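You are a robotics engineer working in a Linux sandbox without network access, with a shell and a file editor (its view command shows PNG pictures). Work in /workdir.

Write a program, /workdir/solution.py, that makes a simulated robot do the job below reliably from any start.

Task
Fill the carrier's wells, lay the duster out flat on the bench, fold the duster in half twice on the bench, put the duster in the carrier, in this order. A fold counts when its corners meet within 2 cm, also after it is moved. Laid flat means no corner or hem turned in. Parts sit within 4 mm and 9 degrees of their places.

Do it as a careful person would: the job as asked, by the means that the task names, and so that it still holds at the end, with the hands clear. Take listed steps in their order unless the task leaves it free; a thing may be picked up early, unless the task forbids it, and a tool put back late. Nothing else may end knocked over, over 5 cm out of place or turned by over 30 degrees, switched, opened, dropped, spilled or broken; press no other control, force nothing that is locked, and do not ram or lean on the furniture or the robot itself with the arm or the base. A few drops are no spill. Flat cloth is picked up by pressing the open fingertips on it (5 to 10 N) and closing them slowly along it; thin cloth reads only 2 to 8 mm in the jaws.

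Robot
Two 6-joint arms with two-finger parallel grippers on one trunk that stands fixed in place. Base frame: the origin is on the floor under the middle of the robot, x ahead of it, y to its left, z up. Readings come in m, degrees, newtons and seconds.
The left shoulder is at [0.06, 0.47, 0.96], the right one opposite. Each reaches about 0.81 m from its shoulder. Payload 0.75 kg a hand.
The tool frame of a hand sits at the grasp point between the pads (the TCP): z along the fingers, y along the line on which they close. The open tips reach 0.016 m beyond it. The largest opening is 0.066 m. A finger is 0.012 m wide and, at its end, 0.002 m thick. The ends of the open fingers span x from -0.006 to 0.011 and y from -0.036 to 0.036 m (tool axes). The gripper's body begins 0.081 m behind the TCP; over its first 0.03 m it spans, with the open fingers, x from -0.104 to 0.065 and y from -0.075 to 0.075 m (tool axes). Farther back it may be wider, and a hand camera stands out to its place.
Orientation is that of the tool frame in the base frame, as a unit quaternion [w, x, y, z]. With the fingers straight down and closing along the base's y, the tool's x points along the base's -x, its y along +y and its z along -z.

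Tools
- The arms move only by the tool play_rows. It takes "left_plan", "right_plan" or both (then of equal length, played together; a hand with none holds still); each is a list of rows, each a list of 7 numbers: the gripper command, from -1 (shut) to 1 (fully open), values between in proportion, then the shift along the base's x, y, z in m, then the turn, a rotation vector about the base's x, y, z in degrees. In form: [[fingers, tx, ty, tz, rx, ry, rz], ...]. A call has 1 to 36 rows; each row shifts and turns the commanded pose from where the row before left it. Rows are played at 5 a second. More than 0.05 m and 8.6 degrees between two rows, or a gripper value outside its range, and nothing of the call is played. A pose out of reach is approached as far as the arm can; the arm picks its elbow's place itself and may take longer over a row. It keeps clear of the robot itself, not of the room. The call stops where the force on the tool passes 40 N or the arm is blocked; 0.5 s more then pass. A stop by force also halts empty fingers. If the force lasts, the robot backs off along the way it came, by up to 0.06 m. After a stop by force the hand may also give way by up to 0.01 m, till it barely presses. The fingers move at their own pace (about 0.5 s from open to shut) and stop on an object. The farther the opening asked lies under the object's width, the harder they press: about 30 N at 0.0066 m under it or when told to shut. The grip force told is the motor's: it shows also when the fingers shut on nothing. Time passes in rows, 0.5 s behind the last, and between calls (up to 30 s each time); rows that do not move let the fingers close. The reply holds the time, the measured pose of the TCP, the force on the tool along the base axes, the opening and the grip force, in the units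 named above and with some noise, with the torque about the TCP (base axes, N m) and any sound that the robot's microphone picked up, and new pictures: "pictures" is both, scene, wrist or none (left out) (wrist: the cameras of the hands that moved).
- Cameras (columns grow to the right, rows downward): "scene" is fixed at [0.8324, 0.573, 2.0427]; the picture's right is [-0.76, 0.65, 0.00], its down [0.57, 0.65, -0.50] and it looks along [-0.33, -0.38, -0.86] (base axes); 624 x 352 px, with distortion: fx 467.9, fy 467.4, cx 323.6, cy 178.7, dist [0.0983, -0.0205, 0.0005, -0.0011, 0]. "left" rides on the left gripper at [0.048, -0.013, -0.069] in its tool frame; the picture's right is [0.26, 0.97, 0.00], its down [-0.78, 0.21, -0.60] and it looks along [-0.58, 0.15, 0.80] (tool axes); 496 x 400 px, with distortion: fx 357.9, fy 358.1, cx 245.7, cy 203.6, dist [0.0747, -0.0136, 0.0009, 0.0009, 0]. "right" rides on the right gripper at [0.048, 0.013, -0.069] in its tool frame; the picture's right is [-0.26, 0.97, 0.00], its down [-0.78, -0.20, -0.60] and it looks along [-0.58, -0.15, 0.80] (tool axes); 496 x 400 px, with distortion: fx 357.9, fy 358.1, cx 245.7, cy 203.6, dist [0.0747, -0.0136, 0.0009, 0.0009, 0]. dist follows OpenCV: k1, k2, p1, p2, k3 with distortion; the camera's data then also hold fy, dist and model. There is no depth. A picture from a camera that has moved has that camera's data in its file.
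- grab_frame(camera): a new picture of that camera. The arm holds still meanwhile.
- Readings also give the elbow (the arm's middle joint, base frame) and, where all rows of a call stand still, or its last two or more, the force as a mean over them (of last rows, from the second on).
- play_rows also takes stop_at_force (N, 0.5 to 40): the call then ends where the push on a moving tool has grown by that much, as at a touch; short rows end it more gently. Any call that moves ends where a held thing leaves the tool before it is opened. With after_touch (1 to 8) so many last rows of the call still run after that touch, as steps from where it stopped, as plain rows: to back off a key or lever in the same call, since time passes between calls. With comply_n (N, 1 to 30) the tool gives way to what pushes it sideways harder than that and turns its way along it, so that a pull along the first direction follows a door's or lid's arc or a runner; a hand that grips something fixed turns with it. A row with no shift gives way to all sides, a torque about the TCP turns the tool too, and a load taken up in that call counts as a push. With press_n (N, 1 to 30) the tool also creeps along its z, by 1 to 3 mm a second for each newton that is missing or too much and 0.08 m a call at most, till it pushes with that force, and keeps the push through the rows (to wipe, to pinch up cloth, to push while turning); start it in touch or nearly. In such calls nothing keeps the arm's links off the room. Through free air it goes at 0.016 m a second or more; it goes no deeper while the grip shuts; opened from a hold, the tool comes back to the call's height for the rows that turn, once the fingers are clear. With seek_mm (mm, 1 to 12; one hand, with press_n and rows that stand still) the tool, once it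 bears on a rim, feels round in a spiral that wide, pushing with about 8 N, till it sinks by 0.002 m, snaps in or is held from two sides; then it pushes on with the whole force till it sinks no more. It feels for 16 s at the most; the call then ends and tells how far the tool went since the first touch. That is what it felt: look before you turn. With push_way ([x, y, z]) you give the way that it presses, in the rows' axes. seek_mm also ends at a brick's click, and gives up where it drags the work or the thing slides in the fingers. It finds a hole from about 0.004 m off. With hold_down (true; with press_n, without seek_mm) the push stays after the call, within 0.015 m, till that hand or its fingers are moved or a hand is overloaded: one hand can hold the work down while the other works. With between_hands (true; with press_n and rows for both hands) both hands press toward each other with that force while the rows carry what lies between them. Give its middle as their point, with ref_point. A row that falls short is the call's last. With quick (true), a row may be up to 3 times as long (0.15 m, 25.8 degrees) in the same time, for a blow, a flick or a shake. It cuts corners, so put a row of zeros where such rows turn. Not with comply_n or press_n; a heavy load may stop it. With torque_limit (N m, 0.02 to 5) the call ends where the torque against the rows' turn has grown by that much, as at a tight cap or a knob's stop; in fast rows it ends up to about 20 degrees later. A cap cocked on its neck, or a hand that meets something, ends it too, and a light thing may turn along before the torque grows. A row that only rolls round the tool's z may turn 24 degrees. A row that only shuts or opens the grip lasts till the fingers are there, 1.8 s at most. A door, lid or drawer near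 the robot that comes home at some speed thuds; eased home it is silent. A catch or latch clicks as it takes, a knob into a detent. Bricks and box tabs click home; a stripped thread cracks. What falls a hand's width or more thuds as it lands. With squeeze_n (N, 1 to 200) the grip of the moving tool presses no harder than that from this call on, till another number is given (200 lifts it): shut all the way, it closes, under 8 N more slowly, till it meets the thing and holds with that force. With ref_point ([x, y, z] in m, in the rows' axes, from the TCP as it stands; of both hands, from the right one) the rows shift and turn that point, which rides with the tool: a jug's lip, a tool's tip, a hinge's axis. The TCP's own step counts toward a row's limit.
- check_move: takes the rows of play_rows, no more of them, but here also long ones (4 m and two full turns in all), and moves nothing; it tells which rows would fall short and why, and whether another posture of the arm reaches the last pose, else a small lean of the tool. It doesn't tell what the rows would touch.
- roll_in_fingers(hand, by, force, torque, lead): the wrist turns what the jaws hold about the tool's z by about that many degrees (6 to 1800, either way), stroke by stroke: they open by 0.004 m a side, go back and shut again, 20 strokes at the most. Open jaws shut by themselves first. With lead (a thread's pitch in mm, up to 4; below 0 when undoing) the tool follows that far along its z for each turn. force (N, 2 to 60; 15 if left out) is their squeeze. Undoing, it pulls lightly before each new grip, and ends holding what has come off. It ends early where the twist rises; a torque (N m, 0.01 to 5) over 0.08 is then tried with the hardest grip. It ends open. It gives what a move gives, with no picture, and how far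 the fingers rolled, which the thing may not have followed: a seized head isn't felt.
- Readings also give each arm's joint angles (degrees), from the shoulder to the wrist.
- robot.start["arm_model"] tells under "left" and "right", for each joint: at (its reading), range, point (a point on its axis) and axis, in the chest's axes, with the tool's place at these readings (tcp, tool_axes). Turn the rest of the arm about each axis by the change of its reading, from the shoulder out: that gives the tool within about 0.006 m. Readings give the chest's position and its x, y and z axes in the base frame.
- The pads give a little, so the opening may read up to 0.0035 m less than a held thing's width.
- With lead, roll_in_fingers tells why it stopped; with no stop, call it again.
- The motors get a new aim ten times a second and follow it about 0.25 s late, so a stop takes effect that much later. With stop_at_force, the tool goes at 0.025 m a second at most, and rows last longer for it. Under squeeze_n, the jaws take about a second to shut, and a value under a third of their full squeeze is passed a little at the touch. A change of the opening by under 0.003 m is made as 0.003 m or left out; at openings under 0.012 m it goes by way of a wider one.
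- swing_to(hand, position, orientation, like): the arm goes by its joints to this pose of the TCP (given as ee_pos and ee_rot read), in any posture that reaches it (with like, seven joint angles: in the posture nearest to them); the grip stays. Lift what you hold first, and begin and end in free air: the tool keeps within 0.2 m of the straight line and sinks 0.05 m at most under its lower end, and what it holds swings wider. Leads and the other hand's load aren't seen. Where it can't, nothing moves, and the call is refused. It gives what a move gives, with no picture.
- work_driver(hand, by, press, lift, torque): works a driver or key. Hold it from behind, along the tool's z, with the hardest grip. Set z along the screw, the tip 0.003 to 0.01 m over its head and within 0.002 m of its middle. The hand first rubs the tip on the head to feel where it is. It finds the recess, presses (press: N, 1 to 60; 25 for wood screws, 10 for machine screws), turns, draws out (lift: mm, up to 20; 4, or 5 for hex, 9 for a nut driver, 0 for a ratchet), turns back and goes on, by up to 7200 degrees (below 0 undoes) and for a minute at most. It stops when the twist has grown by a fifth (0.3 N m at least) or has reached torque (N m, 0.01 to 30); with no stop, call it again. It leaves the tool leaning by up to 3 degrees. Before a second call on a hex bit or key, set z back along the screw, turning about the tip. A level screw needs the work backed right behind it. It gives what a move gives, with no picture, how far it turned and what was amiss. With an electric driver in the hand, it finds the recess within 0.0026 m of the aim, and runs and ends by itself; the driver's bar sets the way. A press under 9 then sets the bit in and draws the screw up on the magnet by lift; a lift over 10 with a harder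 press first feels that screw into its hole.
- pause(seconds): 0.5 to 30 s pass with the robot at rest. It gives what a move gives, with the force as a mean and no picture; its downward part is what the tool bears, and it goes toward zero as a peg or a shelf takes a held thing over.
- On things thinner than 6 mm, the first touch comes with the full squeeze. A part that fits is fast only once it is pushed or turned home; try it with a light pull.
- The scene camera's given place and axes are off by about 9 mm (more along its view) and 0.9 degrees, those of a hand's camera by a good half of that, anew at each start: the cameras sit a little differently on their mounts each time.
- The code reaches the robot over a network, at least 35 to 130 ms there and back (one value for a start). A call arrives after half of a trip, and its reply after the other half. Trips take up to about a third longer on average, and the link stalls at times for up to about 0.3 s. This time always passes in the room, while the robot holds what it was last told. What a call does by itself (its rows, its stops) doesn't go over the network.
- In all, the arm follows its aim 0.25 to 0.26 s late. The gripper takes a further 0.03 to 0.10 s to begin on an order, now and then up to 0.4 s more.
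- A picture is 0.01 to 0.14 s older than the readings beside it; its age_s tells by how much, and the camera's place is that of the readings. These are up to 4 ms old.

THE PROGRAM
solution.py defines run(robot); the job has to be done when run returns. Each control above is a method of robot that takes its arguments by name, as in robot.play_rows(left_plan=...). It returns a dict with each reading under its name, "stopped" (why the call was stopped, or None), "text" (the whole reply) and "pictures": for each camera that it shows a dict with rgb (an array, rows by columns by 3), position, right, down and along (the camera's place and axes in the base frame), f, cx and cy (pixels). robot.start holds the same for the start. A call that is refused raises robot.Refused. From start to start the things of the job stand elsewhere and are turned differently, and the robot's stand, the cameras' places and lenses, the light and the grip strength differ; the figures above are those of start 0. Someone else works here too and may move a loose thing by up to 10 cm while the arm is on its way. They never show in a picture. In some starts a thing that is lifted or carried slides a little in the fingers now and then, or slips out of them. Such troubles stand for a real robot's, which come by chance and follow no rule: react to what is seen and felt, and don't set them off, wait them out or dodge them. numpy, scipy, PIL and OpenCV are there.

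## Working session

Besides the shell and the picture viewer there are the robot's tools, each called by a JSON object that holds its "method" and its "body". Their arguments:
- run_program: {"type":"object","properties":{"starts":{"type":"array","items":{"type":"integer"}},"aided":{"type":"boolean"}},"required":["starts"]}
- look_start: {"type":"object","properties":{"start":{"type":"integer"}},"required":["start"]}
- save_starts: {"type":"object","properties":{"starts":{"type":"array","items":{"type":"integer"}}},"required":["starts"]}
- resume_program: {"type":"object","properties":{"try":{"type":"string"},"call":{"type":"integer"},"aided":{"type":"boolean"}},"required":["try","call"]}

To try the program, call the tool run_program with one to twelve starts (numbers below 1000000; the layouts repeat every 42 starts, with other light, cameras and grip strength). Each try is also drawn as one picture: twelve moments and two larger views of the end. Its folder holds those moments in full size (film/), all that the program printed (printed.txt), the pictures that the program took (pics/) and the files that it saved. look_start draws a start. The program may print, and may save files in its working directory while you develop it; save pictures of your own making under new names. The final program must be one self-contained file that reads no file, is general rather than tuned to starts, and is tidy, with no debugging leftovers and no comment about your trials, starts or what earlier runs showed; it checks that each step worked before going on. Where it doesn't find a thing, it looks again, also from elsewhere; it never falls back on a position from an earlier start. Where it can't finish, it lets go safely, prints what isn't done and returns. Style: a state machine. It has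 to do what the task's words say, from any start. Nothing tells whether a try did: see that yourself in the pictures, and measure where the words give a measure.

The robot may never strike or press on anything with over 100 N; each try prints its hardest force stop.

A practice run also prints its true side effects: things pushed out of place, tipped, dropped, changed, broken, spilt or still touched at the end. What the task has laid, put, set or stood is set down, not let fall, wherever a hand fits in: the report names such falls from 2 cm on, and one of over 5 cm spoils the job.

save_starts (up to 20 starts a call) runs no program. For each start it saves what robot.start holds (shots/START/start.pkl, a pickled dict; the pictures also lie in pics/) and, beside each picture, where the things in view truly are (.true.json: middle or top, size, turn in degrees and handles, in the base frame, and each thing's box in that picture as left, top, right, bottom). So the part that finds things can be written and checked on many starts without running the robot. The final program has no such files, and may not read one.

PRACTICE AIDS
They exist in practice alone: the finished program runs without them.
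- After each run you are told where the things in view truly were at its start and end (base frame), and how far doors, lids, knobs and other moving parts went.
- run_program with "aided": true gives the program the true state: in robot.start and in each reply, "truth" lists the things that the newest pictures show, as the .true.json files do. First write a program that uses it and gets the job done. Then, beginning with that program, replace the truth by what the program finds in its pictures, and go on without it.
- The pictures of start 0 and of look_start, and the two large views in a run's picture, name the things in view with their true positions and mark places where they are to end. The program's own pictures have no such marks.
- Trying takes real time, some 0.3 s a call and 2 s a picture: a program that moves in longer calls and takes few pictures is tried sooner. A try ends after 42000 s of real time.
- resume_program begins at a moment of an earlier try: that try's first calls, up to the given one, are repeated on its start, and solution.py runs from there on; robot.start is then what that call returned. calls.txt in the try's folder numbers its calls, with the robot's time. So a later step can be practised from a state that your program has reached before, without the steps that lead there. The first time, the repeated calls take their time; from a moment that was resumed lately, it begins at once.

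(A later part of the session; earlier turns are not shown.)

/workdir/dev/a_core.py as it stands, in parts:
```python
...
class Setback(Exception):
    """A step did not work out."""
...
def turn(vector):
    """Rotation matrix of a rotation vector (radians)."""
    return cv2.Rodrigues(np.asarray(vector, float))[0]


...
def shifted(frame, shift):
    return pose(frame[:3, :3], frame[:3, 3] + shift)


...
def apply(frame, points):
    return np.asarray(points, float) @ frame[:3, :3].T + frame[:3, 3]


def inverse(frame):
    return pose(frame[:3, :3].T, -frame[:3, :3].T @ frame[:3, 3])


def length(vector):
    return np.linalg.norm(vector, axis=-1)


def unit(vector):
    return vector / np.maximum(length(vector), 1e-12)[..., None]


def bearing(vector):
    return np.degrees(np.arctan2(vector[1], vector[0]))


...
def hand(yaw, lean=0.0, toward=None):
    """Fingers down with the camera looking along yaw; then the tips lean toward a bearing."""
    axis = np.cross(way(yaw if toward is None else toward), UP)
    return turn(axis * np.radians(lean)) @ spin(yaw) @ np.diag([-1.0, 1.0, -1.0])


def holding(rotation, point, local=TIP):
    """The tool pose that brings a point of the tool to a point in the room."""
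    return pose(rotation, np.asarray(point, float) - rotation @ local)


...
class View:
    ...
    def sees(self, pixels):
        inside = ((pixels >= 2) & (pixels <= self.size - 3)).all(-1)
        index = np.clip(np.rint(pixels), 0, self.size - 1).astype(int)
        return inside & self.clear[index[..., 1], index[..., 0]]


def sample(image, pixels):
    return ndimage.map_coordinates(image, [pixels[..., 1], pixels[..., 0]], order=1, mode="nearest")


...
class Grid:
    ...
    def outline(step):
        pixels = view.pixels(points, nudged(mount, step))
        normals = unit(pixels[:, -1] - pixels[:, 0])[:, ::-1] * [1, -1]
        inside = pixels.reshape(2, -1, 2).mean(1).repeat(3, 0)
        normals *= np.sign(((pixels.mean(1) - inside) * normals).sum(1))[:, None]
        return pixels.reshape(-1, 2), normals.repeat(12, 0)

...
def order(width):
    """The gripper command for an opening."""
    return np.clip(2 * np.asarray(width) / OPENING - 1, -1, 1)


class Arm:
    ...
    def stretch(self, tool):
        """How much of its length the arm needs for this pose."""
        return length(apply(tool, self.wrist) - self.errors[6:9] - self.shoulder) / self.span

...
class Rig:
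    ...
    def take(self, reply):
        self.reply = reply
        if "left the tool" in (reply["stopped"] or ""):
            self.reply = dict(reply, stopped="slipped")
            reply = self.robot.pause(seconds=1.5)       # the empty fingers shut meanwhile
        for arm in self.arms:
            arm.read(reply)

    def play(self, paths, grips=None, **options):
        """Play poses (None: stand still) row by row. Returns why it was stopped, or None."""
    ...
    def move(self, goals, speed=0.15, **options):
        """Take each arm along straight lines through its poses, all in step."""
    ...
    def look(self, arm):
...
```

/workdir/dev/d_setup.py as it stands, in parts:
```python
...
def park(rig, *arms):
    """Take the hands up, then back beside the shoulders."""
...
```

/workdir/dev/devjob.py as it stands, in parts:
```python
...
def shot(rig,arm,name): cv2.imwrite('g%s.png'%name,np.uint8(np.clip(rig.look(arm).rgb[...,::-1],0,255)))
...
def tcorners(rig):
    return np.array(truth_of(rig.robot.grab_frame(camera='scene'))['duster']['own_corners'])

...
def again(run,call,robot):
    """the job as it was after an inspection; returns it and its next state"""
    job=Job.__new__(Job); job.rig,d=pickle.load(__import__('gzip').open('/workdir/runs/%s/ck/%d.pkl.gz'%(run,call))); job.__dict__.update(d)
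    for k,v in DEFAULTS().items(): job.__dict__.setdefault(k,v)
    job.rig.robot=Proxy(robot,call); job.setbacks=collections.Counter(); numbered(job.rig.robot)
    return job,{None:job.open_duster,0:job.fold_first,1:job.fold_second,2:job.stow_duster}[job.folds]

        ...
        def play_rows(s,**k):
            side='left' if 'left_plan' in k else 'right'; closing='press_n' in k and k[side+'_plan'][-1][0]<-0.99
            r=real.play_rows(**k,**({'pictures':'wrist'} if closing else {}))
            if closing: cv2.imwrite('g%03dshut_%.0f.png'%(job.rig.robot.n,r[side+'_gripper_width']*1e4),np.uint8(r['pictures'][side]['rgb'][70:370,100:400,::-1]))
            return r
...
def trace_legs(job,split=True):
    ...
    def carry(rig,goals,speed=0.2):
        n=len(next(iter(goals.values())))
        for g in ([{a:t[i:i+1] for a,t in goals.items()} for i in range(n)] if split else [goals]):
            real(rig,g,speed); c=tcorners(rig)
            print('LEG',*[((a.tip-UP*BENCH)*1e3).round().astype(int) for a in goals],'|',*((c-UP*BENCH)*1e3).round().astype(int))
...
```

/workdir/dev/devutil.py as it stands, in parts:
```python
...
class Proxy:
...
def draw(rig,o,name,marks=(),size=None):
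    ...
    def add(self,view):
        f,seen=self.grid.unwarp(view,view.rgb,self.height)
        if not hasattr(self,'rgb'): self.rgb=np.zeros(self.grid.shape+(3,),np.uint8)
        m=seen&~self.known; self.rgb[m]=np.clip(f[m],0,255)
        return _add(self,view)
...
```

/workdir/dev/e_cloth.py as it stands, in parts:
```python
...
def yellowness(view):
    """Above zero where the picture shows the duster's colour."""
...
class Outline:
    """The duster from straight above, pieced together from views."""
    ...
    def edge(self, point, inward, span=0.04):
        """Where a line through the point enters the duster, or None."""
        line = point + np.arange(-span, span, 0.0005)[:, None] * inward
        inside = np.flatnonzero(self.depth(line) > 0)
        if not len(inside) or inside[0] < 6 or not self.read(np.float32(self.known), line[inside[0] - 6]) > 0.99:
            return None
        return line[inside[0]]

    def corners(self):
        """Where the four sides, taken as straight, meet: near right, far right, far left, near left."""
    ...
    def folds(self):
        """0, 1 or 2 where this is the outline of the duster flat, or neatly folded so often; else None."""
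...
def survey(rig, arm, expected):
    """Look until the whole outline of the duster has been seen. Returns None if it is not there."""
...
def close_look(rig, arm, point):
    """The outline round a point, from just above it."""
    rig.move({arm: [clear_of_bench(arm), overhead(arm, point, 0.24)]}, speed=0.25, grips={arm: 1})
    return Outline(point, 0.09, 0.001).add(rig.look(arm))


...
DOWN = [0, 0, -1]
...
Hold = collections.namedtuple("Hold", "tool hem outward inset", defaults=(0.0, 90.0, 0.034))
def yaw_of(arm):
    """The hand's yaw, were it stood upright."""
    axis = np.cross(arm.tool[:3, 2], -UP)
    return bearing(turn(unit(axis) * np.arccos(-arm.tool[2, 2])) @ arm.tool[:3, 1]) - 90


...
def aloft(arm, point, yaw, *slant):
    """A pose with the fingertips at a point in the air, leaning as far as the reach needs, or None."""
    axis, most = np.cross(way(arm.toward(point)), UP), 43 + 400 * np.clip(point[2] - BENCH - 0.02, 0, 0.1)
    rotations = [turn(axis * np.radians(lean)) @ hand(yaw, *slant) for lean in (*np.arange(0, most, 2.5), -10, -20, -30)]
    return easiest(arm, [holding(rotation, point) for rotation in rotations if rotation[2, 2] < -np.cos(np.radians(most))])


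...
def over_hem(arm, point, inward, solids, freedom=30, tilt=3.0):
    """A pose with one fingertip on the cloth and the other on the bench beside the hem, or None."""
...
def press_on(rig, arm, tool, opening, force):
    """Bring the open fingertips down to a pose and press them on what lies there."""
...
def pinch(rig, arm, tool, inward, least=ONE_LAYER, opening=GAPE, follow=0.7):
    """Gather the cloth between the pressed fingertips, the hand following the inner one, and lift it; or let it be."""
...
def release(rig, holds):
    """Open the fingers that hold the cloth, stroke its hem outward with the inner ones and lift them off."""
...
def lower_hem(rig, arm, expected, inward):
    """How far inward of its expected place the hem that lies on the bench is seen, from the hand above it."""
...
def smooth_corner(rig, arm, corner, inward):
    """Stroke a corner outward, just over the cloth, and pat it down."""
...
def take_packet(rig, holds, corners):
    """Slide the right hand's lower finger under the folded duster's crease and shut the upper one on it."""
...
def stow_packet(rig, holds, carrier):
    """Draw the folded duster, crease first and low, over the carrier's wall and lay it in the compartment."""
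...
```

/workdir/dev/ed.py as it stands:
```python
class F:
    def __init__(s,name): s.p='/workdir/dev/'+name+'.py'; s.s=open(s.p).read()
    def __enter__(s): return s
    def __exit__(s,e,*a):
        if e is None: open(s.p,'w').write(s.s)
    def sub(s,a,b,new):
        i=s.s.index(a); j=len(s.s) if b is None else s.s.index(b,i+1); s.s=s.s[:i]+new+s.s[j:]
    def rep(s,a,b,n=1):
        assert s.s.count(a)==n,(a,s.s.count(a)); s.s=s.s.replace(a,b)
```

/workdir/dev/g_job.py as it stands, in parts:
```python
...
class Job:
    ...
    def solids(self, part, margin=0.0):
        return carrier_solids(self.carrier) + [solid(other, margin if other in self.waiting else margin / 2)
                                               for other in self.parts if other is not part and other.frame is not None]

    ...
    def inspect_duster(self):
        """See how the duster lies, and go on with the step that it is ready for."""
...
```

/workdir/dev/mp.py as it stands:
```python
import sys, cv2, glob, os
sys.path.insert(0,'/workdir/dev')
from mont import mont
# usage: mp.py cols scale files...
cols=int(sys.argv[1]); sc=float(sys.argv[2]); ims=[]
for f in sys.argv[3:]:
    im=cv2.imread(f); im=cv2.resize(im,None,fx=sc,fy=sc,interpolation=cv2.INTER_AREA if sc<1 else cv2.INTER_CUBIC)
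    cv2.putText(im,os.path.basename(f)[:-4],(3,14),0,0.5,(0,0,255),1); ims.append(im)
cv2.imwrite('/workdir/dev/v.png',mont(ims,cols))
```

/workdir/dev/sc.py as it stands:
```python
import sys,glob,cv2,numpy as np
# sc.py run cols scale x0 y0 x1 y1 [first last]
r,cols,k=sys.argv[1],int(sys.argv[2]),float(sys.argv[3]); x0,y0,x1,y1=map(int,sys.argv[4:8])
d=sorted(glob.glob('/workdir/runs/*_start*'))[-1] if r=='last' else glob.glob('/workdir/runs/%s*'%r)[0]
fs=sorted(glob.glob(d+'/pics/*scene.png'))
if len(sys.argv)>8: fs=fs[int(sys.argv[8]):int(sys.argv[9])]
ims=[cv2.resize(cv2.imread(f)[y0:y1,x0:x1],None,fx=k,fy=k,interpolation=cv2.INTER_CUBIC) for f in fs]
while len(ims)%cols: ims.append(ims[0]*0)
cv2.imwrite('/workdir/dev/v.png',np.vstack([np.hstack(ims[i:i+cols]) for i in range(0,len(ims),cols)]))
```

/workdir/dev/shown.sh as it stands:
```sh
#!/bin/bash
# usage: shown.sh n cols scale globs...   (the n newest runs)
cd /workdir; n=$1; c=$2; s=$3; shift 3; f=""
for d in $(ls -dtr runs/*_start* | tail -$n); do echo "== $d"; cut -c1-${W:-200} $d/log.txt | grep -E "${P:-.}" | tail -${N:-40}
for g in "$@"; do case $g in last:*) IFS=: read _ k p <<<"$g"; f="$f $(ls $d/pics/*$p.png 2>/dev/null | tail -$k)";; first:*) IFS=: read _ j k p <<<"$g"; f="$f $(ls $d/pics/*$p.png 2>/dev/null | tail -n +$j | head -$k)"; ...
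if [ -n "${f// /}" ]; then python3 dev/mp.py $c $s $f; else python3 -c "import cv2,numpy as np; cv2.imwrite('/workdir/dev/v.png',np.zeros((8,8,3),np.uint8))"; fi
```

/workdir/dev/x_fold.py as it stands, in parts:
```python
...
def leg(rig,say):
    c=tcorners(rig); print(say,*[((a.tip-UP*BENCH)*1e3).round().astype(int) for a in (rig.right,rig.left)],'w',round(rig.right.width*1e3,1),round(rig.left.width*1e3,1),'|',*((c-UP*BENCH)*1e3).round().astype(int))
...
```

View /workdir/dev/v.png

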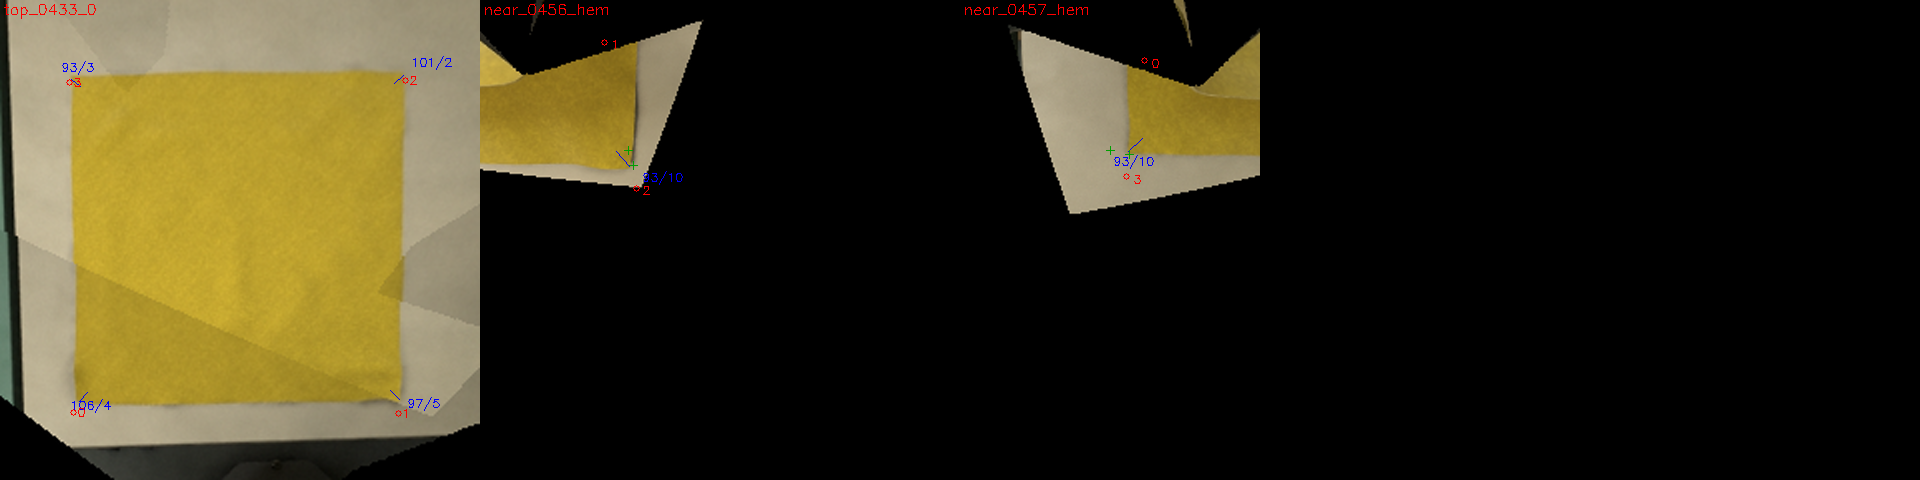

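```bash
cd /workdir && cat > solution.py <<'E'
import sys; sys.path.insert(0,'/workdir/dev')
from devjob import *
@guarded
def run(robot):
    job,st=again('100_start13',433,robot); st=st()(); trace_legs(job); st=st()()
    if job.folds==2: st()
E
```

```text
(no output)
```

{"method": "resume_program", "body": {"try": "100_start13", "call": 433, "aided": true}}

```text
start 13: the program ran to its end; ended at 798 s after 48 calls; force stops 0; side effects: none; picture: runs/101_start13/film.png
truly, at the start (base frame, m): screen spray middle [0.601, -0.429, 0.796], turned -87.0 degrees; contact cleaner middle [0.593, -0.299, 0.791], turned -87.0 degrees; dusting brush middle [0.585, -0.174, 0.784], turned -87.0 degrees; heat paste middle [0.605, -0.494, 0.767], turned -87.0 degrees; solder dispenser middle [0.597, -0.364, 0.775], turned -87.0 degrees; fuse pack middle [0.589, -0.234, 0.77], turned -87.0 degrees; duster middle [0.482, 0.097, 0.761], its own corners [[0.456, 0.102, 0.741], [0.404, 0.032, 0.761], [0.609, 0.074, 0.741], [0.515, 0.204, 0.742]], 24% lying open; bench top [0.582, -0.272, 0.74], turned -88.0 degrees; carrier top [0.395, -0.292, 0.744], turned -88.0 degrees; house-call carrier middle [0.397, -0.357, 0.757], turned -88.0 degrees; long steel tray middle [0.595, -0.334, 0.746], turned -87.0 degrees
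truly, at the end (base frame, m): screen spray middle [0.473, -0.434, 0.796], turned -135.0 degrees; contact cleaner middle [0.475, -0.498, 0.791], turned -103.0 degrees; dusting brush middle [0.404, -0.436, 0.784], turned -144.0 degrees; heat paste middle [0.407, -0.499, 0.767], turned 175.0 degrees; solder dispenser middle [0.335, -0.439, 0.775], turned -95.0 degrees; fuse pack middle [0.336, -0.502, 0.77], turned -88.0 degrees; duster middle [0.364, 0.141, 0.742], its own corners [[0.289, 0.309, 0.745], [0.289, -0.025, 0.751], [0.28, -0.02, 0.741], [0.285, 0.307, 0.741]], 51% lying open; bench top [0.582, -0.272, 0.74], turned -88.0 degrees; carrier top [0.396, -0.292, 0.744], turned -88.0 degrees; house-call carrier middle [0.398, -0.357, 0.757], turned -88.0 degrees; folded blue t-shirt middle [0.484, -0.759, 0.769], turned -87.0 degrees; folded blue t-shirt middle [0.491, -0.766, 0.749], turned -90.0 degrees; long steel tray middle [0.595, -0.334, 0.746], turned -86.0 degrees
481 CRASH job,st=again('100_start13',433,robot); st=st()(); trace_legs(job); st=st()() | File "/workdir/dev/g_job.py", line 192, in fold_second | fold_strip(self.rig, self.holds, self.outline.corners(), self.solids(None)) | File "/workdir/dev/e_cloth.py", line 581, in fold_strip | raise Setback("the fingers did not get both layers") | a_core.Setback: the fingers did not get both layers
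```

```bash
cd /workdir && P='^[0-9]+ +([^c ]|c[^a])' W=185 N=60 dev/shown.sh 1 4 1 'top_*.png' 'near_*hem.png' 'last:3:scene'
```

```text
== runs/101_start13
442    PINCH r t=734 tip [0.292 0.022 0.765] lean 3 str 0.88 F [-0.1 -0.5 -2.7] w 1.1  
450    PINCH l t=746 tip [0.281 0.296 0.762] lean 3 str 0.46 F [-0.6  0.5 -3.3] w 1.6  
456    CORNER right -0.007499999999999951 0.0005000000000000421
457    CORNER left 0.000500000000000056 0.006500000000000061
469    SHAPE area 0.0560 sides [167. 337. 167. 330.] corners [-2. -1. -4. -2.] strays [-2. -1. -3. -2.] [6. 2. 4. 2.] at [ 0.29   -0.0141]
469    TRUE open 0.51 top 0.754 pairs(01 12 23 30 02 13) [331.  12. 332.   6. 334. 329.] z [ 3. 10.  1.  1.]
469 STATE folds 1 t=780
477    PINCH l t=793 tip [0.359 0.006 0.765] lean 11 str 0.90 F [-0.5 -1.3 -3.5] w 2.2  
```

View /workdir/dev/v.png

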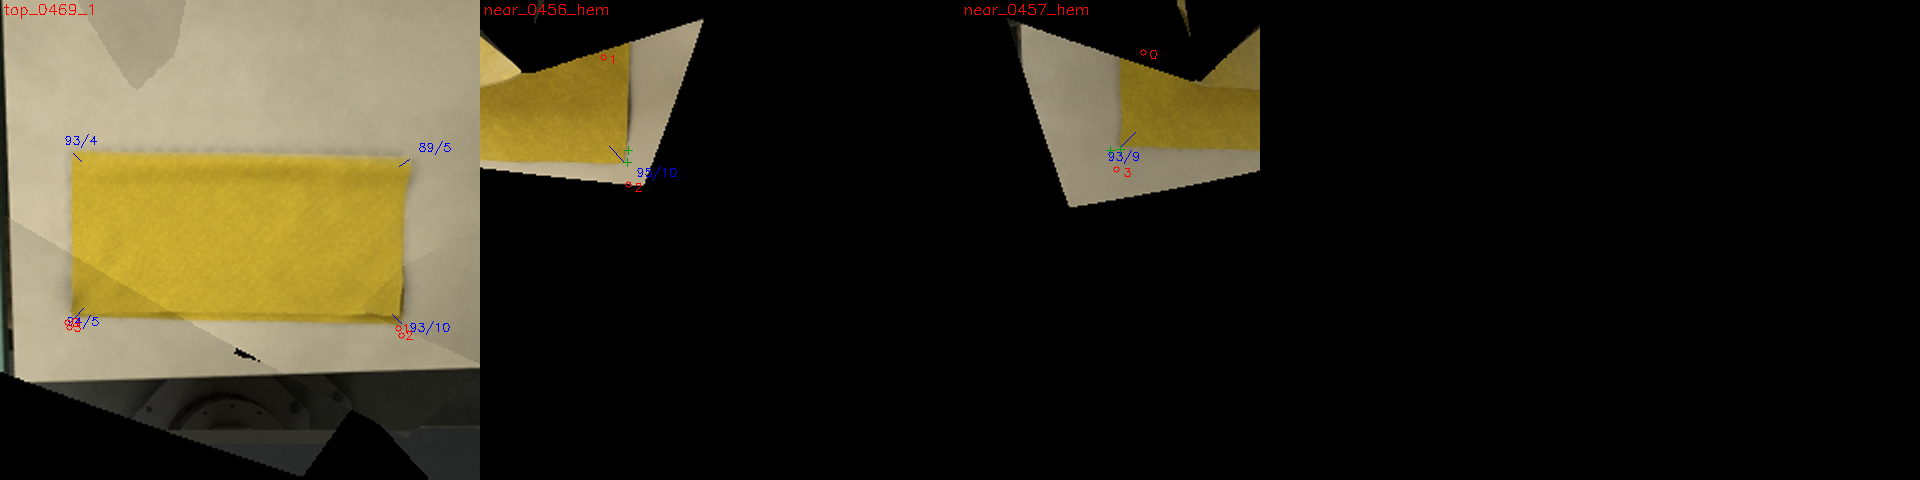

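```bash
cd /workdir && cat > dev/x_strip.py <<'E'
from x_fold import *
def trial(job,k,tl=4,follow=1.0,force=7,bite=0.028,gape=0.036,lean=0,share=0.42):
    rig=job.rig; arm=rig.left; corners=job.outline.corners()
    right,left=(n+share*(f-n) for n,f in (corners[[0,1]],corners[[3,2]])); along=unit(left-right)
    right=close_look(rig,arm,right).edge(right,along)
    rot=turn(np.cross(along,UP)*np.radians(tl))@hand(bearing(along)-90,lean); tool=holding(rot,right+(bite-gape/2)*along)
    press_on(rig,arm,tool,gape,force)
    widths=np.r_[np.arange(gape-0.005,0.006,-0.005),0,0]; steps=-follow*np.diff(np.r_[gape,np.maximum(widths,0.004)])/2
    p0=arm.tip
    rig.take(rig.robot.play_rows(left_plan=[[float(order(w)),*map(float,s*along),0,0,0] for w,s in zip(widths,steps)],press_n=force,push_way=DOWN)); arm.grip=-1.0
    w0=arm.width; T=arm.tool; p1=arm.tip
    rig.move({arm:[shifted(T,UP*0.025),shifted(T,UP*0.06+0.025*along)]},speed=0.08)
    shot(rig,arm,'%02d'%k); c=tcorners(rig)
    print('TRIAL',k,(tl,follow,force,bite,gape,lean),'str %.2f from %.0f to %.0f w %.1f %.1f'%(arm.stretch(tool),(p0-right)@along*1e3,(p1-right)@along*1e3,w0*1e3,arm.width*1e3),*((c[1:3]-UP*BENCH)*1e3).round().astype(int))
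    rig.move({arm:[holding(hand(bearing(along)-90,25,bearing(along)),right+0.018*along+UP*z) for z in (0.035,0.014)]},speed=0.08)
    release(rig,{arm:Hold(T,outward=-90)})
E
cat > solution.py <<'E'
import sys; sys.path.insert(0,'/workdir/dev')
from x_strip import *
@guarded
def run(robot):
    job,st=again('101_start13',469,robot)
    for k,kw in enumerate([{},dict(tl=8),dict(tl=8,follow=0.7),dict(tl=4,follow=0.5),dict(tl=8,bite=0.036,gape=0.046),dict(tl=14),dict(tl=6,lean=10),dict(tl=6,force=10)]): trial(job,k,**kw)
    job.inspect_duster()
E
```

```text
(no output)
```

{"method": "resume_program", "body": {"try": "101_start13", "call": 469, "aided": true}}

```text
start 13: the program ran to its end; ended at 881 s after 61 calls; force stops 0; side effects: none; picture: runs/102_start13/film.png
truly, at the start (base frame, m): screen spray middle [0.601, -0.429, 0.796], turned -87.0 degrees; contact cleaner middle [0.593, -0.299, 0.791], turned -87.0 degrees; dusting brush middle [0.585, -0.174, 0.784], turned -87.0 degrees; heat paste middle [0.605, -0.494, 0.767], turned -87.0 degrees; solder dispenser middle [0.597, -0.364, 0.775], turned -87.0 degrees; fuse pack middle [0.589, -0.234, 0.77], turned -87.0 degrees; duster middle [0.482, 0.097, 0.761], its own corners [[0.456, 0.102, 0.741], [0.404, 0.032, 0.761], [0.609, 0.074, 0.741], [0.515, 0.204, 0.742]], 24% lying open; bench top [0.582, -0.272, 0.74], turned -88.0 degrees; carrier top [0.395, -0.292, 0.744], turned -88.0 degrees; house-call carrier middle [0.397, -0.357, 0.757], turned -88.0 degrees; long steel tray middle [0.595, -0.334, 0.746], turned -87.0 degrees
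truly, at the end (base frame, m): screen spray middle [0.473, -0.434, 0.796], turned -135.0 degrees; contact cleaner middle [0.475, -0.498, 0.791], turned -103.0 degrees; dusting brush middle [0.404, -0.436, 0.784], turned -144.0 degrees; heat paste middle [0.407, -0.499, 0.767], turned 175.0 degrees; solder dispenser middle [0.335, -0.439, 0.775], turned -95.0 degrees; fuse pack middle [0.336, -0.502, 0.77], turned -88.0 degrees; duster middle [0.356, 0.138, 0.743], its own corners [[0.296, 0.31, 0.744], [0.319, 0.023, 0.742], [0.262, -0.023, 0.744], [0.291, 0.309, 0.741]], 50% lying open; bench top [0.582, -0.272, 0.74], turned -88.0 degrees; carrier top [0.396, -0.292, 0.744], turned -88.0 degrees; house-call carrier middle [0.398, -0.357, 0.757], turned -88.0 degrees; folded blue t-shirt middle [0.484, -0.759, 0.769], turned -87.0 degrees; folded blue t-shirt middle [0.491, -0.766, 0.749], turned -90.0 degrees; long steel tray middle [0.595, -0.334, 0.746], turned -86.0 degrees
530 CRASH merate([{},dict(tl=8),dict(tl=8,follow=0.7),dict(tl=4,follow=0.5),dict(tl=8,bite=0.036,gape=0.046),dict(tl=14),dict(tl=6,lean=10),dict(tl=6,force=10)]): trial(job,k,**kw) | File "/workdir/dev/x_strip.py", line 7, in trial | press_on(rig,arm,tool,gape,force) | File "/workdir/dev/e_cloth.py", line 290, in press_on | raise Setback("the hand did not get to the duster") | a_core.Setback: the hand did not get to the duster
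```

```bash
cd /workdir && P='^[0-9]+ +([^c ]|c[^a])' W=185 N=60 dev/shown.sh 1 5 0.7 'g*.png' 'top_*.png'
```

```text
== runs/102_start13
479 TRIAL 0 (4, 1.0, 7, 0.028, 0.036, 0) str 0.95 from 5 to 13 w 6.1 2.2 [290  30  76] [285  22  62]
493 TRIAL 1 (8, 1.0, 7, 0.028, 0.036, 0) str 0.98 from 10 to 20 w 6.7 1.8 [316  -5  19] [272 -17   2]
507 TRIAL 2 (8, 0.7, 7, 0.028, 0.036, 0) str 0.97 from 8 to 12 w 7.5 1.4 [319  30  10] [260  30  45]
508    #508 ['left hand out of reach, approached as far as the arm can: row 8 (row 8: joint 2 at its end (1 is at the shoulder); short by 0.004 m and 1.0 degrees)']
521 TRIAL 3 (4, 0.5, 7, 0.028, 0.036, 0) str 0.96 from 5 to 9 w 1.9 1.8 [321  26  16] [264  -5  45]
522    #522 ['left hand out of reach, approached as far as the arm can: row 9 (row 9: joint 2 at its end (1 is at the shoulder); short by 0.004 m and 1.0 degrees)']
530    #530 ['left hand out of reach, approached as far as the arm can: row 1 (row 1: joint 2 at its end (1 is at the shoulder); short by 0.007 m and 0.0 degrees)']
```

View /workdir/dev/v.png

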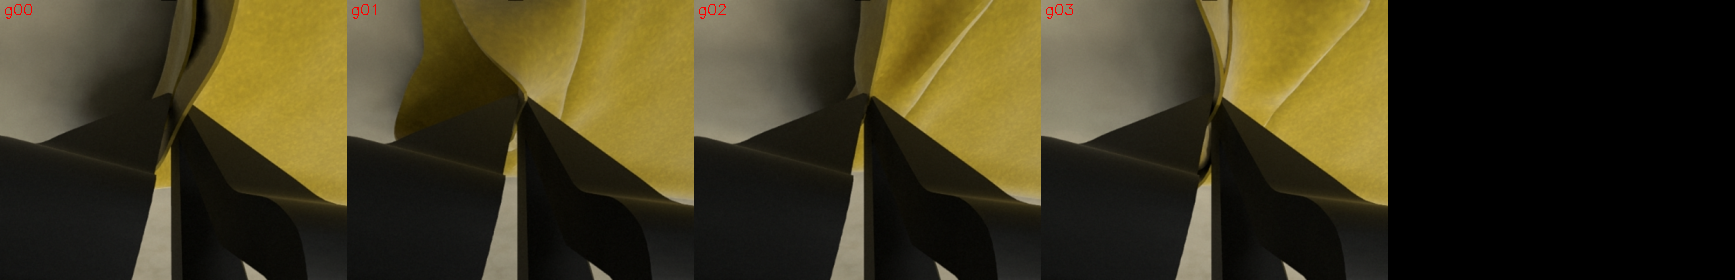

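```bash
cd /workdir/dev && python3 - <<'E'
from ed import F
with F('x_strip') as f:
    f.rep("w0=arm.width; T=arm.tool; p1=arm.tip","w0=arm.width; T=arm.tool; p1=arm.tip; f0=arm.force; rig.play({arm:[shifted(T,UP*0.001),None,None]}); print('eased',f0,arm.force,(arm.tip-p1)*1e3,arm.width*1e3)")
    f.rep("    release(rig,{arm:Hold(T,outward=-90)})","    release(rig,{arm:Hold(T,outward=-90)}); return c[1:3,2].min()>BENCH+0.03")
E
cd ..; cat > solution.py <<'E'
import sys; sys.path.insert(0,'/workdir/dev')
from x_strip import *
@guarded
def run(robot):
    job,st=again('101_start13',469,robot)
    for k,kw in enumerate([dict(tl=3,follow=0.7),dict(tl=3,follow=0.7,bite=0.036,gape=0.046),dict(tl=2,follow=1),dict(tl=3,follow=0.4),dict(tl=3,follow=0.7,force=4),dict(tl=1,follow=0.7),dict(tl=5,follow=0.7),dict(tl=3,follow=0.7,lean=25)]):
        if not trial(job,k,**{'lean':12,**kw}): break
    job.inspect_duster()
E
```

```text
(no output)
```

{"method": "resume_program", "body": {"try": "101_start13", "call": 469, "aided": true}}

```text
start 13: the program ran to its end; ended at 843 s after 37 calls; force stops 0; side effects: none; picture: runs/103_start13/film.png
truly, at the start (base frame, m): screen spray middle [0.601, -0.429, 0.796], turned -87.0 degrees; contact cleaner middle [0.593, -0.299, 0.791], turned -87.0 degrees; dusting brush middle [0.585, -0.174, 0.784], turned -87.0 degrees; heat paste middle [0.605, -0.494, 0.767], turned -87.0 degrees; solder dispenser middle [0.597, -0.364, 0.775], turned -87.0 degrees; fuse pack middle [0.589, -0.234, 0.77], turned -87.0 degrees; duster middle [0.482, 0.097, 0.761], its own corners [[0.456, 0.102, 0.741], [0.404, 0.032, 0.761], [0.609, 0.074, 0.741], [0.515, 0.204, 0.742]], 24% lying open; bench top [0.582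, -0.272, 0.74], turned -88.0 degrees; carrier top [0.395, -0.292, 0.744], turned -88.0 degrees; house-call carrier middle [0.397, -0.357, 0.757], turned -88.0 degrees; long steel tray middle [0.595, -0.334, 0.746], turned -87.0 degrees
truly, at the end (base frame, m): screen spray middle [0.473, -0.434, 0.796], turned -135.0 degrees; contact cleaner middle [0.475, -0.498, 0.791], turned -103.0 degrees; dusting brush middle [0.404, -0.436, 0.784], turned -144.0 degrees; heat paste middle [0.407, -0.499, 0.767], turned 175.0 degrees; solder dispenser middle [0.335, -0.439, 0.775], turned -95.0 degrees; fuse pack middle [0.336, -0.502, 0.77], turned -88.0 degrees; duster middle [0.357, 0.125, 0.744], its own corners [[0.29, 0.294, 0.745], [0.279, -0.04, 0.751], [0.276, -0.038, 0.741], [0.286, 0.295, 0.741]], 49% lying open; bench top [0.582, -0.272, 0.74], turned -88.0 degrees; carrier top [0.396, -0.292, 0.744], turned -88.0 degrees; house-call carrier middle [0.398, -0.357, 0.757], turned -88.0 degrees; folded blue t-shirt middle [0.484, -0.759, 0.769], turned -87.0 degrees; folded blue t-shirt middle [0.491, -0.766, 0.749], turned -90.0 degrees; long steel tray middle [0.595, -0.334, 0.746], turned -86.0 degrees
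```

```bash
cd /workdir && P='^[0-9]+ +([^c ]|c[^a])' W=185 N=60 dev/shown.sh 1 5 0.7 'g*.png' 'top_*.png'
```

```text
== runs/103_start13
477 eased [ 3.9 -7.7  9.3] [ 1.66 -4.66  2.74] [0.5873 2.9017 5.8218] 3.0
480 TRIAL 0 (3, 0.7, 7, 0.028, 0.036, 12) str 0.91 from 7 to 12 w 6.7 2.2 [289  28  73] [281  19  55]
481    #481 ['left hand out of reach, approached as far as the arm can: row 13 (row 13: joint 2 at its end (1 is at the shoulder); short by 0.007 m and 2.0 degrees)']
492 eased [ 2.2 -7.1  9.1] [ 2.82 -5.66 -0.03] [-1.4747  3.8308 -0.1285] 2.2
495 TRIAL 1 (3, 0.7, 7, 0.036, 0.046, 12) str 0.92 from 9 to 18 w 3.8 2.2 [300  -5  76] [302 -34   1]
496    #496 ['left hand out of reach, approached as far as the arm can: row 10 (row 10: joint 2 at its end (1 is at the shoulder); short by 0.008 m and 1.0 degrees)']
506    SHAPE area 0.0538 sides [162. 324. 170. 336.] corners [-12. -19.  -5.  -3.] strays [-13. -11.  -2.  -6.] [5. 3. 2. 3.] at [ 0.2791 -0.0441]
506    TRUE open 0.49 top 0.767 pairs(01 12 23 30 02 13) [334.  11. 333.   6. 332. 335.] z [ 5. 11.  1.  1.]
506 STATE folds None t=843
```

View /workdir/dev/v.png

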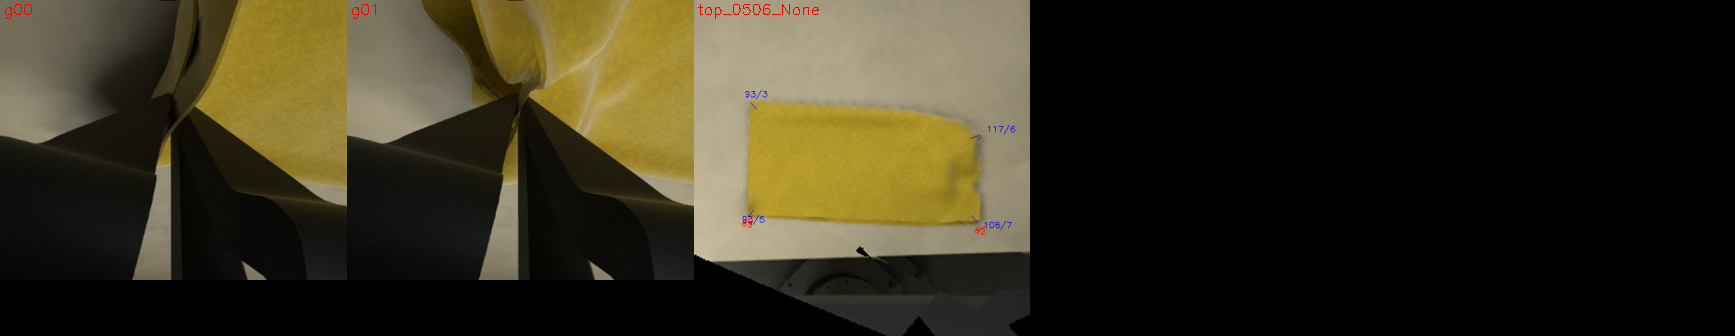

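```bash
cd /workdir/dev && python3 - <<'E'
from ed import F
with F('e_cloth') as f:
    f.rep("ONE_LAYER, TWO_LAYERS = 0.0008, 0.0023      # least openings of fingers that hold so much cloth","HELD = 0.0008       # least opening of fingers that hold cloth")
    f.rep("least=ONE_LAYER, ",""); f.rep("least + 0.0003","HELD + 0.0003"); f.rep("ONE_LAYER","HELD")
    f.sub('def fold_strip','def smooth_corner','''def left_behind(rig, arm, end, along):
    """Whether a layer still lies where the lifted end of the strip lay."""
    view = rig.look(arm)
    pixels = view.pixels([end + inset * along + offset * np.cross(UP, along)
                          for inset in (0.008, 0.012, 0.016) for offset in np.arange(-0.03, 0.05, 0.003)])
    cloth = sample(yellowness(view), pixels[view.sees(pixels)]) > 0
    draw(rig, Outline(end, 0.09, 0.001).add(view), 'hem', [end]); print('   BEHIND', len(cloth), cloth.sum())  # DEV
    return cloth.sum() > 0.4 * len(cloth)


def fold_strip(rig, holds, corners, share, solids):
    """With the left hand, draw the strip toward the carrier and bring its right end onto its left end."""
    arm = rig.left
    right, left = (near + share * (far - near) for near, far in (corners[[0, 1]], corners[[3, 2]]))
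    along = unit(left - right)
    right = close_look(rig, arm, right).edge(right, along)
    if right is None:
        raise Setback("the strip's end is no longer where it was seen")
    if not pinch(rig, arm, over_hem(arm, right, along, solids, 0), along):
        raise Setback("the fingers got no hold of the duster")
    yaw, whole = yaw_of(arm), length(left - right)
    holds[arm] = Hold(arm.tool, outward=bearing(-along) - yaw)

    def poses(end, legs):
        return [aloft(arm, end - distance * along + UP * height, yaw, -lean, bearing(along)) for distance, height, lean in legs]

    carry(rig, {arm: poses(left, [(whole - 0.06, 0.07, 0)])}, speed=0.08)
    if left_behind(rig, arm, right, along):
        raise Setback("the fingers did not get both layers")
    pull = np.clip((left[1] + right[1]) / 2 - 0.105, 0.0, 0.2)
    carry(rig, {arm: poses(left, [(whole - 0.03, 0.06, 0), (whole + pull - 0.03, 0.06, 10)])}, speed=0.1)
    left = left - pull * along
    carry(rig, {arm: poses(left, [(whole - 0.05, 0.07, 35), (whole - 0.09, 0.08, 50), (whole - 0.17, 0.08, 45),
                                  (0.08, 0.064, 35), (0.045, 0.05, 30)])}, speed=0.1)
    holds[arm] = Hold(arm.tool, outward=bearing(along) - yaw)
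    left = left - lower_hem(rig, arm, left, -along) * along
    carry(rig, {arm: poses(left, [(0.015, 0.018, 30)])}, speed=0.05)
    release(rig, holds)


''')
with F('g_job') as f:
    f.rep("self.outline.corners(), self.solids(None))","self.outline.corners(), 0.42, self.solids(None))")
E
cd ..; cat > solution.py <<'E'
import sys; sys.path.insert(0,'/workdir/dev')
from devjob import *
@guarded
def run(robot):
    job,st=again('101_start13',469,robot); trace_legs(job); st=st()()
    if job.folds==2: st()
E
```

```text
(no output)
```

{"method": "resume_program", "body": {"try": "101_start13", "call": 469, "aided": true}}

```text
start 13: the program ran to its end; ended at 840 s after 48 calls; force stops 0; side effects: hc cloth is still touched; picture: runs/104_start13/film.png
truly, at the start (base frame, m): screen spray middle [0.601, -0.429, 0.796], turned -87.0 degrees; contact cleaner middle [0.593, -0.299, 0.791], turned -87.0 degrees; dusting brush middle [0.585, -0.174, 0.784], turned -87.0 degrees; heat paste middle [0.605, -0.494, 0.767], turned -87.0 degrees; solder dispenser middle [0.597, -0.364, 0.775], turned -87.0 degrees; fuse pack middle [0.589, -0.234, 0.77], turned -87.0 degrees; duster middle [0.482, 0.097, 0.761], its own corners [[0.456, 0.102, 0.741], [0.404, 0.032, 0.761], [0.609, 0.074, 0.741], [0.515, 0.204, 0.742]], 24% lying open; bench top [0.582, -0.272, 0.74], turned -88.0 degrees; carrier top [0.395, -0.292, 0.744], turned -88.0 degrees; house-call carrier middle [0.397, -0.357, 0.757], turned -88.0 degrees; long steel tray middle [0.595, -0.334, 0.746], turned -87.0 degrees
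truly, at the end (base frame, m): screen spray middle [0.473, -0.434, 0.796], turned -135.0 degrees; contact cleaner middle [0.475, -0.498, 0.791], turned -103.0 degrees; dusting brush middle [0.404, -0.436, 0.784], turned -144.0 degrees; heat paste middle [0.407, -0.499, 0.767], turned 175.0 degrees; solder dispenser middle [0.335, -0.439, 0.775], turned -95.0 degrees; fuse pack middle [0.336, -0.502, 0.77], turned -88.0 degrees; duster middle [0.349, 0.194, 0.746], its own corners [[0.281, 0.284, 0.742], [0.28, 0.283, 0.751], [0.275, 0.262, 0.751], [0.278, 0.284, 0.741]], 26% lying open; bench top [0.582, -0.272, 0.74], turned -88.0 degrees; carrier top [0.396, -0.292, 0.744], turned -88.0 degrees; blue plug middle [0.29, 0.505, 0.746], turned -88.0 degrees; white plug middle [0.285, 0.56, 0.746], turned -88.0 degrees; yellow plug middle [0.292, 0.615, 0.746], turned -88.0 degrees; blue lead middle [0.421, 0.507, 0.743]; white lead middle [0.419, 0.562, 0.743]; yellow lead middle [0.417, 0.618, 0.743]; blue plug middle [0.552, 0.513, 0.746], turned -88.0 degrees
517 CRASH if job.folds==2: st() | File "/workdir/dev/g_job.py", line 199, in stow_duster | take_packet(rig, self.holds, self.outline.corners()) | File "/workdir/dev/e_cloth.py", line 655, in take_packet | raise Setback("the fingers did not get all layers") | a_core.Setback: the fingers did not get all layers
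```

```bash
cd /workdir && P='^[0-9]+ +([^c ]|c[^a])' W=185 N=60 dev/shown.sh 1 5 0.8 'top_*.png' 'near_*hem.png'; cp dev/v.png dev/v2.png; python3 dev/sc.py last 6 1.5 260 130 470 290
```

```text
== runs/104_start13
477    PINCH l t=792 tip [0.359 0.004 0.764] lean 5 str 0.92 F [ 1.4 -1.5 -3.5] w 2.6  
479 LEG [364  45  72] | [288 303   4] [312  19  76] [311   7  73] [285 304   1]
480    BEHIND 41 0
482 LEG [357  15  63] | [289 304   4] [305 -10  66] [295 -11  63] [286 305   1]
484 LEG [363 -30  56] | [285 271   4] [312 -54  53] [304 -54  52] [281 272   1]
486 LEG [364  -9  70] | [285 270   4] [317 -32  77] [306 -36  74] [281 271   1]
488 LEG [359  29  83] | [285 270   4] [306  15  98] [310  -8  87] [281 271   1]
490 LEG [362 108  83] | [285 270   4] [302 100  99] [324  66  87] [281 271   1]
492 LEG [364 191  67] | [285 271   4] [308 173  87] [335 151  46] [281 271   1]
494 LEG [367 225  53] | [285 272   4] [313 210  81] [339 182  43] [282 271   1]
495    HEM left 19 [-0.0015  0.0029]
497 LEG [364 251  17] | [285 277   6] [309 217  35] [345 210  20] [282 276   1]
505    SHAPE area 0.0285 sides [174. 166. 165. 170.] corners [-4. -6.  0. -5.] strays [-2. -2. -3. -3.] [2. 3. 3. 2.] at [0.2822 0.1103]
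505    TRUE open 0.26 top 0.76 pairs(01 12 23 30 02 13) [ 8. 13. 19.  3. 18.  9.] z [ 2. 10. 17.  1.]
505 STATE folds 2 t=819
508    rings 71 [ 0.4559 -0.4135  0.    ] 0.1
516    PACKET r t=839 tip [0.362 0.132 0.753] lean 49 str 0.88 F [3.1 6.7 0.1] w 3.0  
517    PACKET r t=840 tip [0.361 0.117 0.766] lean 48 str 0.86 F [ 3.5  5.5 -4.7] w 2.1  
```

View /workdir/dev/v2.png

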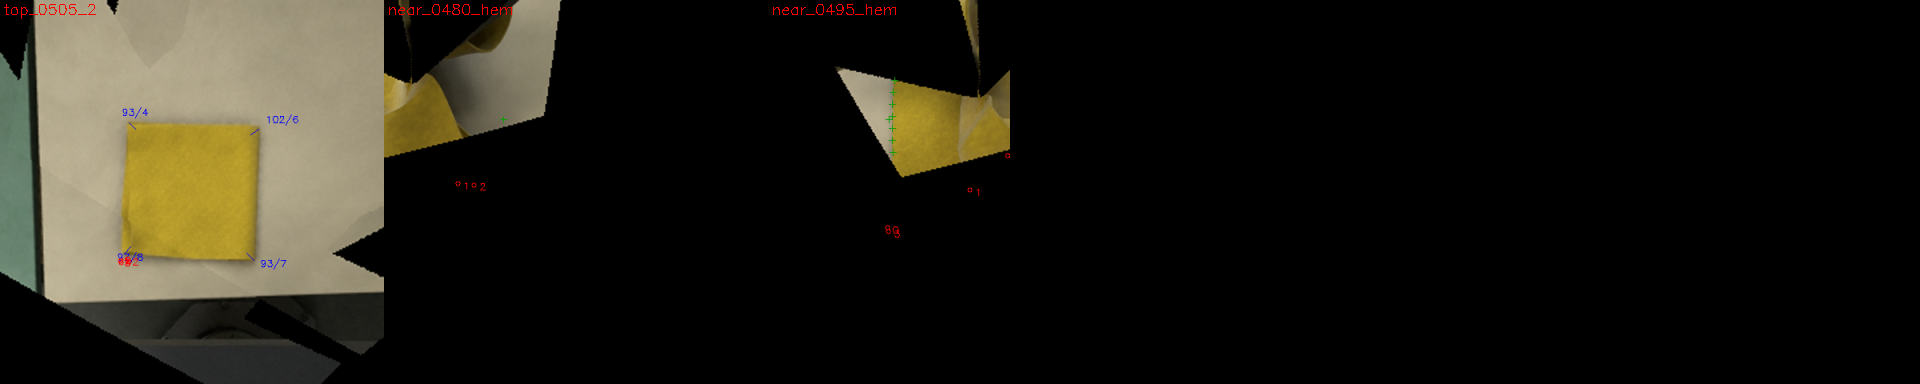

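View /workdir/dev/v.png

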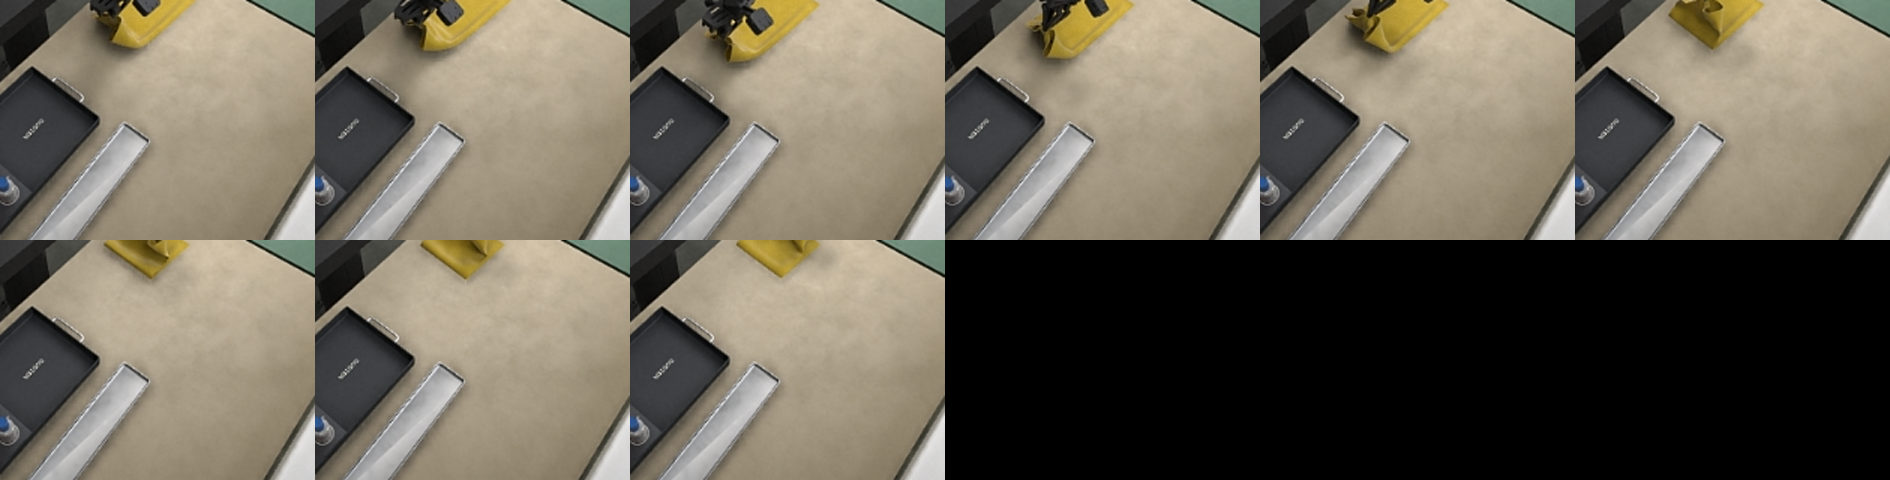

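```bash
cd /workdir/dev && python3 - <<'E'
from ed import F
with F('e_cloth') as f:
    f.rep("if arm.width < 0.003:","if arm.width < 0.0015:")
E
cd ..; cat > solution.py <<'E'
import sys; sys.path.insert(0,'/workdir/dev')
from x_fold import *
@guarded
def run(robot):
    job,st=again('104_start13',505,robot); rig=job.rig; q=job.outline.corners(); leg(rig,'start'); R=rig.right
    o=close_look(rig,rig.left,q[3]); draw(rig,o,'hem')
    smooth_corner(rig,rig.left,q[3],unit(q[1]-q[3])); leg(rig,'patted')
    o=close_look(rig,rig.left,q[3]); draw(rig,o,'hem')
    park(rig,rig.left); take_packet(rig,job.holds,q); shot(rig,R,'0'); leg(rig,'taken'); trace_legs(job); stow_packet(rig,job.holds,job.carrier); leg(rig,'stowed')
    o=survey(rig,R,apply(job.carrier,COMPARTMENT)); draw(rig,o,'in%s'%o.folds()); print('IN',(apply(inverse(job.carrier),o.corners())-COMPARTMENT)[:,:2].ravel())
    o=close_look(rig,R,o.corners()[3]); draw(rig,o,'hem')
E
```

```text
(no output)
```

{"method": "resume_program", "body": {"try": "104_start13", "call": 505, "aided": true}}

```text
start 13: the program ran to its end; ended at 875 s after 41 calls; force stops 0; side effects: none; picture: runs/105_start13/film.png
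truly, at the start (base frame, m): screen spray middle [0.601, -0.429, 0.796], turned -87.0 degrees; contact cleaner middle [0.593, -0.299, 0.791], turned -87.0 degrees; dusting brush middle [0.585, -0.174, 0.784], turned -87.0 degrees; heat paste middle [0.605, -0.494, 0.767], turned -87.0 degrees; solder dispenser middle [0.597, -0.364, 0.775], turned -87.0 degrees; fuse pack middle [0.589, -0.234, 0.77], turned -87.0 degrees; duster middle [0.482, 0.097, 0.761], its own corners [[0.456, 0.102, 0.741], [0.404, 0.032, 0.761], [0.609, 0.074, 0.741], [0.515, 0.204, 0.742]], 24% lying open; bench top [0.582, -0.272, 0.74], turned -88.0 degrees; carrier top [0.395, -0.292, 0.744], turned -88.0 degrees; house-call carrier middle [0.397, -0.357, 0.757], turned -88.0 degrees; long steel tray middle [0.595, -0.334, 0.746], turned -87.0 degrees
truly, at the end (base frame, m): screen spray middle [0.473, -0.434, 0.796], turned -135.0 degrees; contact cleaner middle [0.475, -0.498, 0.791], turned -103.0 degrees; dusting brush middle [0.404, -0.436, 0.784], turned -144.0 degrees; heat paste middle [0.407, -0.499, 0.767], turned 175.0 degrees; solder dispenser middle [0.335, -0.439, 0.775], turned -95.0 degrees; fuse pack middle [0.336, -0.502, 0.77], turned -88.0 degrees; duster middle [0.396, -0.273, 0.748], its own corners [[0.324, -0.185, 0.747], [0.326, -0.186, 0.753], [0.315, -0.208, 0.754], [0.321, -0.185, 0.745]], 26% lying open; bench top [0.582, -0.272, 0.74], turned -88.0 degrees; carrier top [0.396, -0.292, 0.744], turned -88.0 degrees; blue plug middle [0.29, 0.505, 0.746], turned -88.0 degrees; white plug middle [0.285, 0.56, 0.746], turned -88.0 degrees; yellow plug middle [0.292, 0.615, 0.746], turned -88.0 degrees; blue lead middle [0.421, 0.507, 0.743]; white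 lead middle [0.419, 0.562, 0.743]; house-call carrier middle [0.398, -0.357, 0.757], turned -88.0 degrees; yellow lead middle [0.417, 0.618, 0.743]
```

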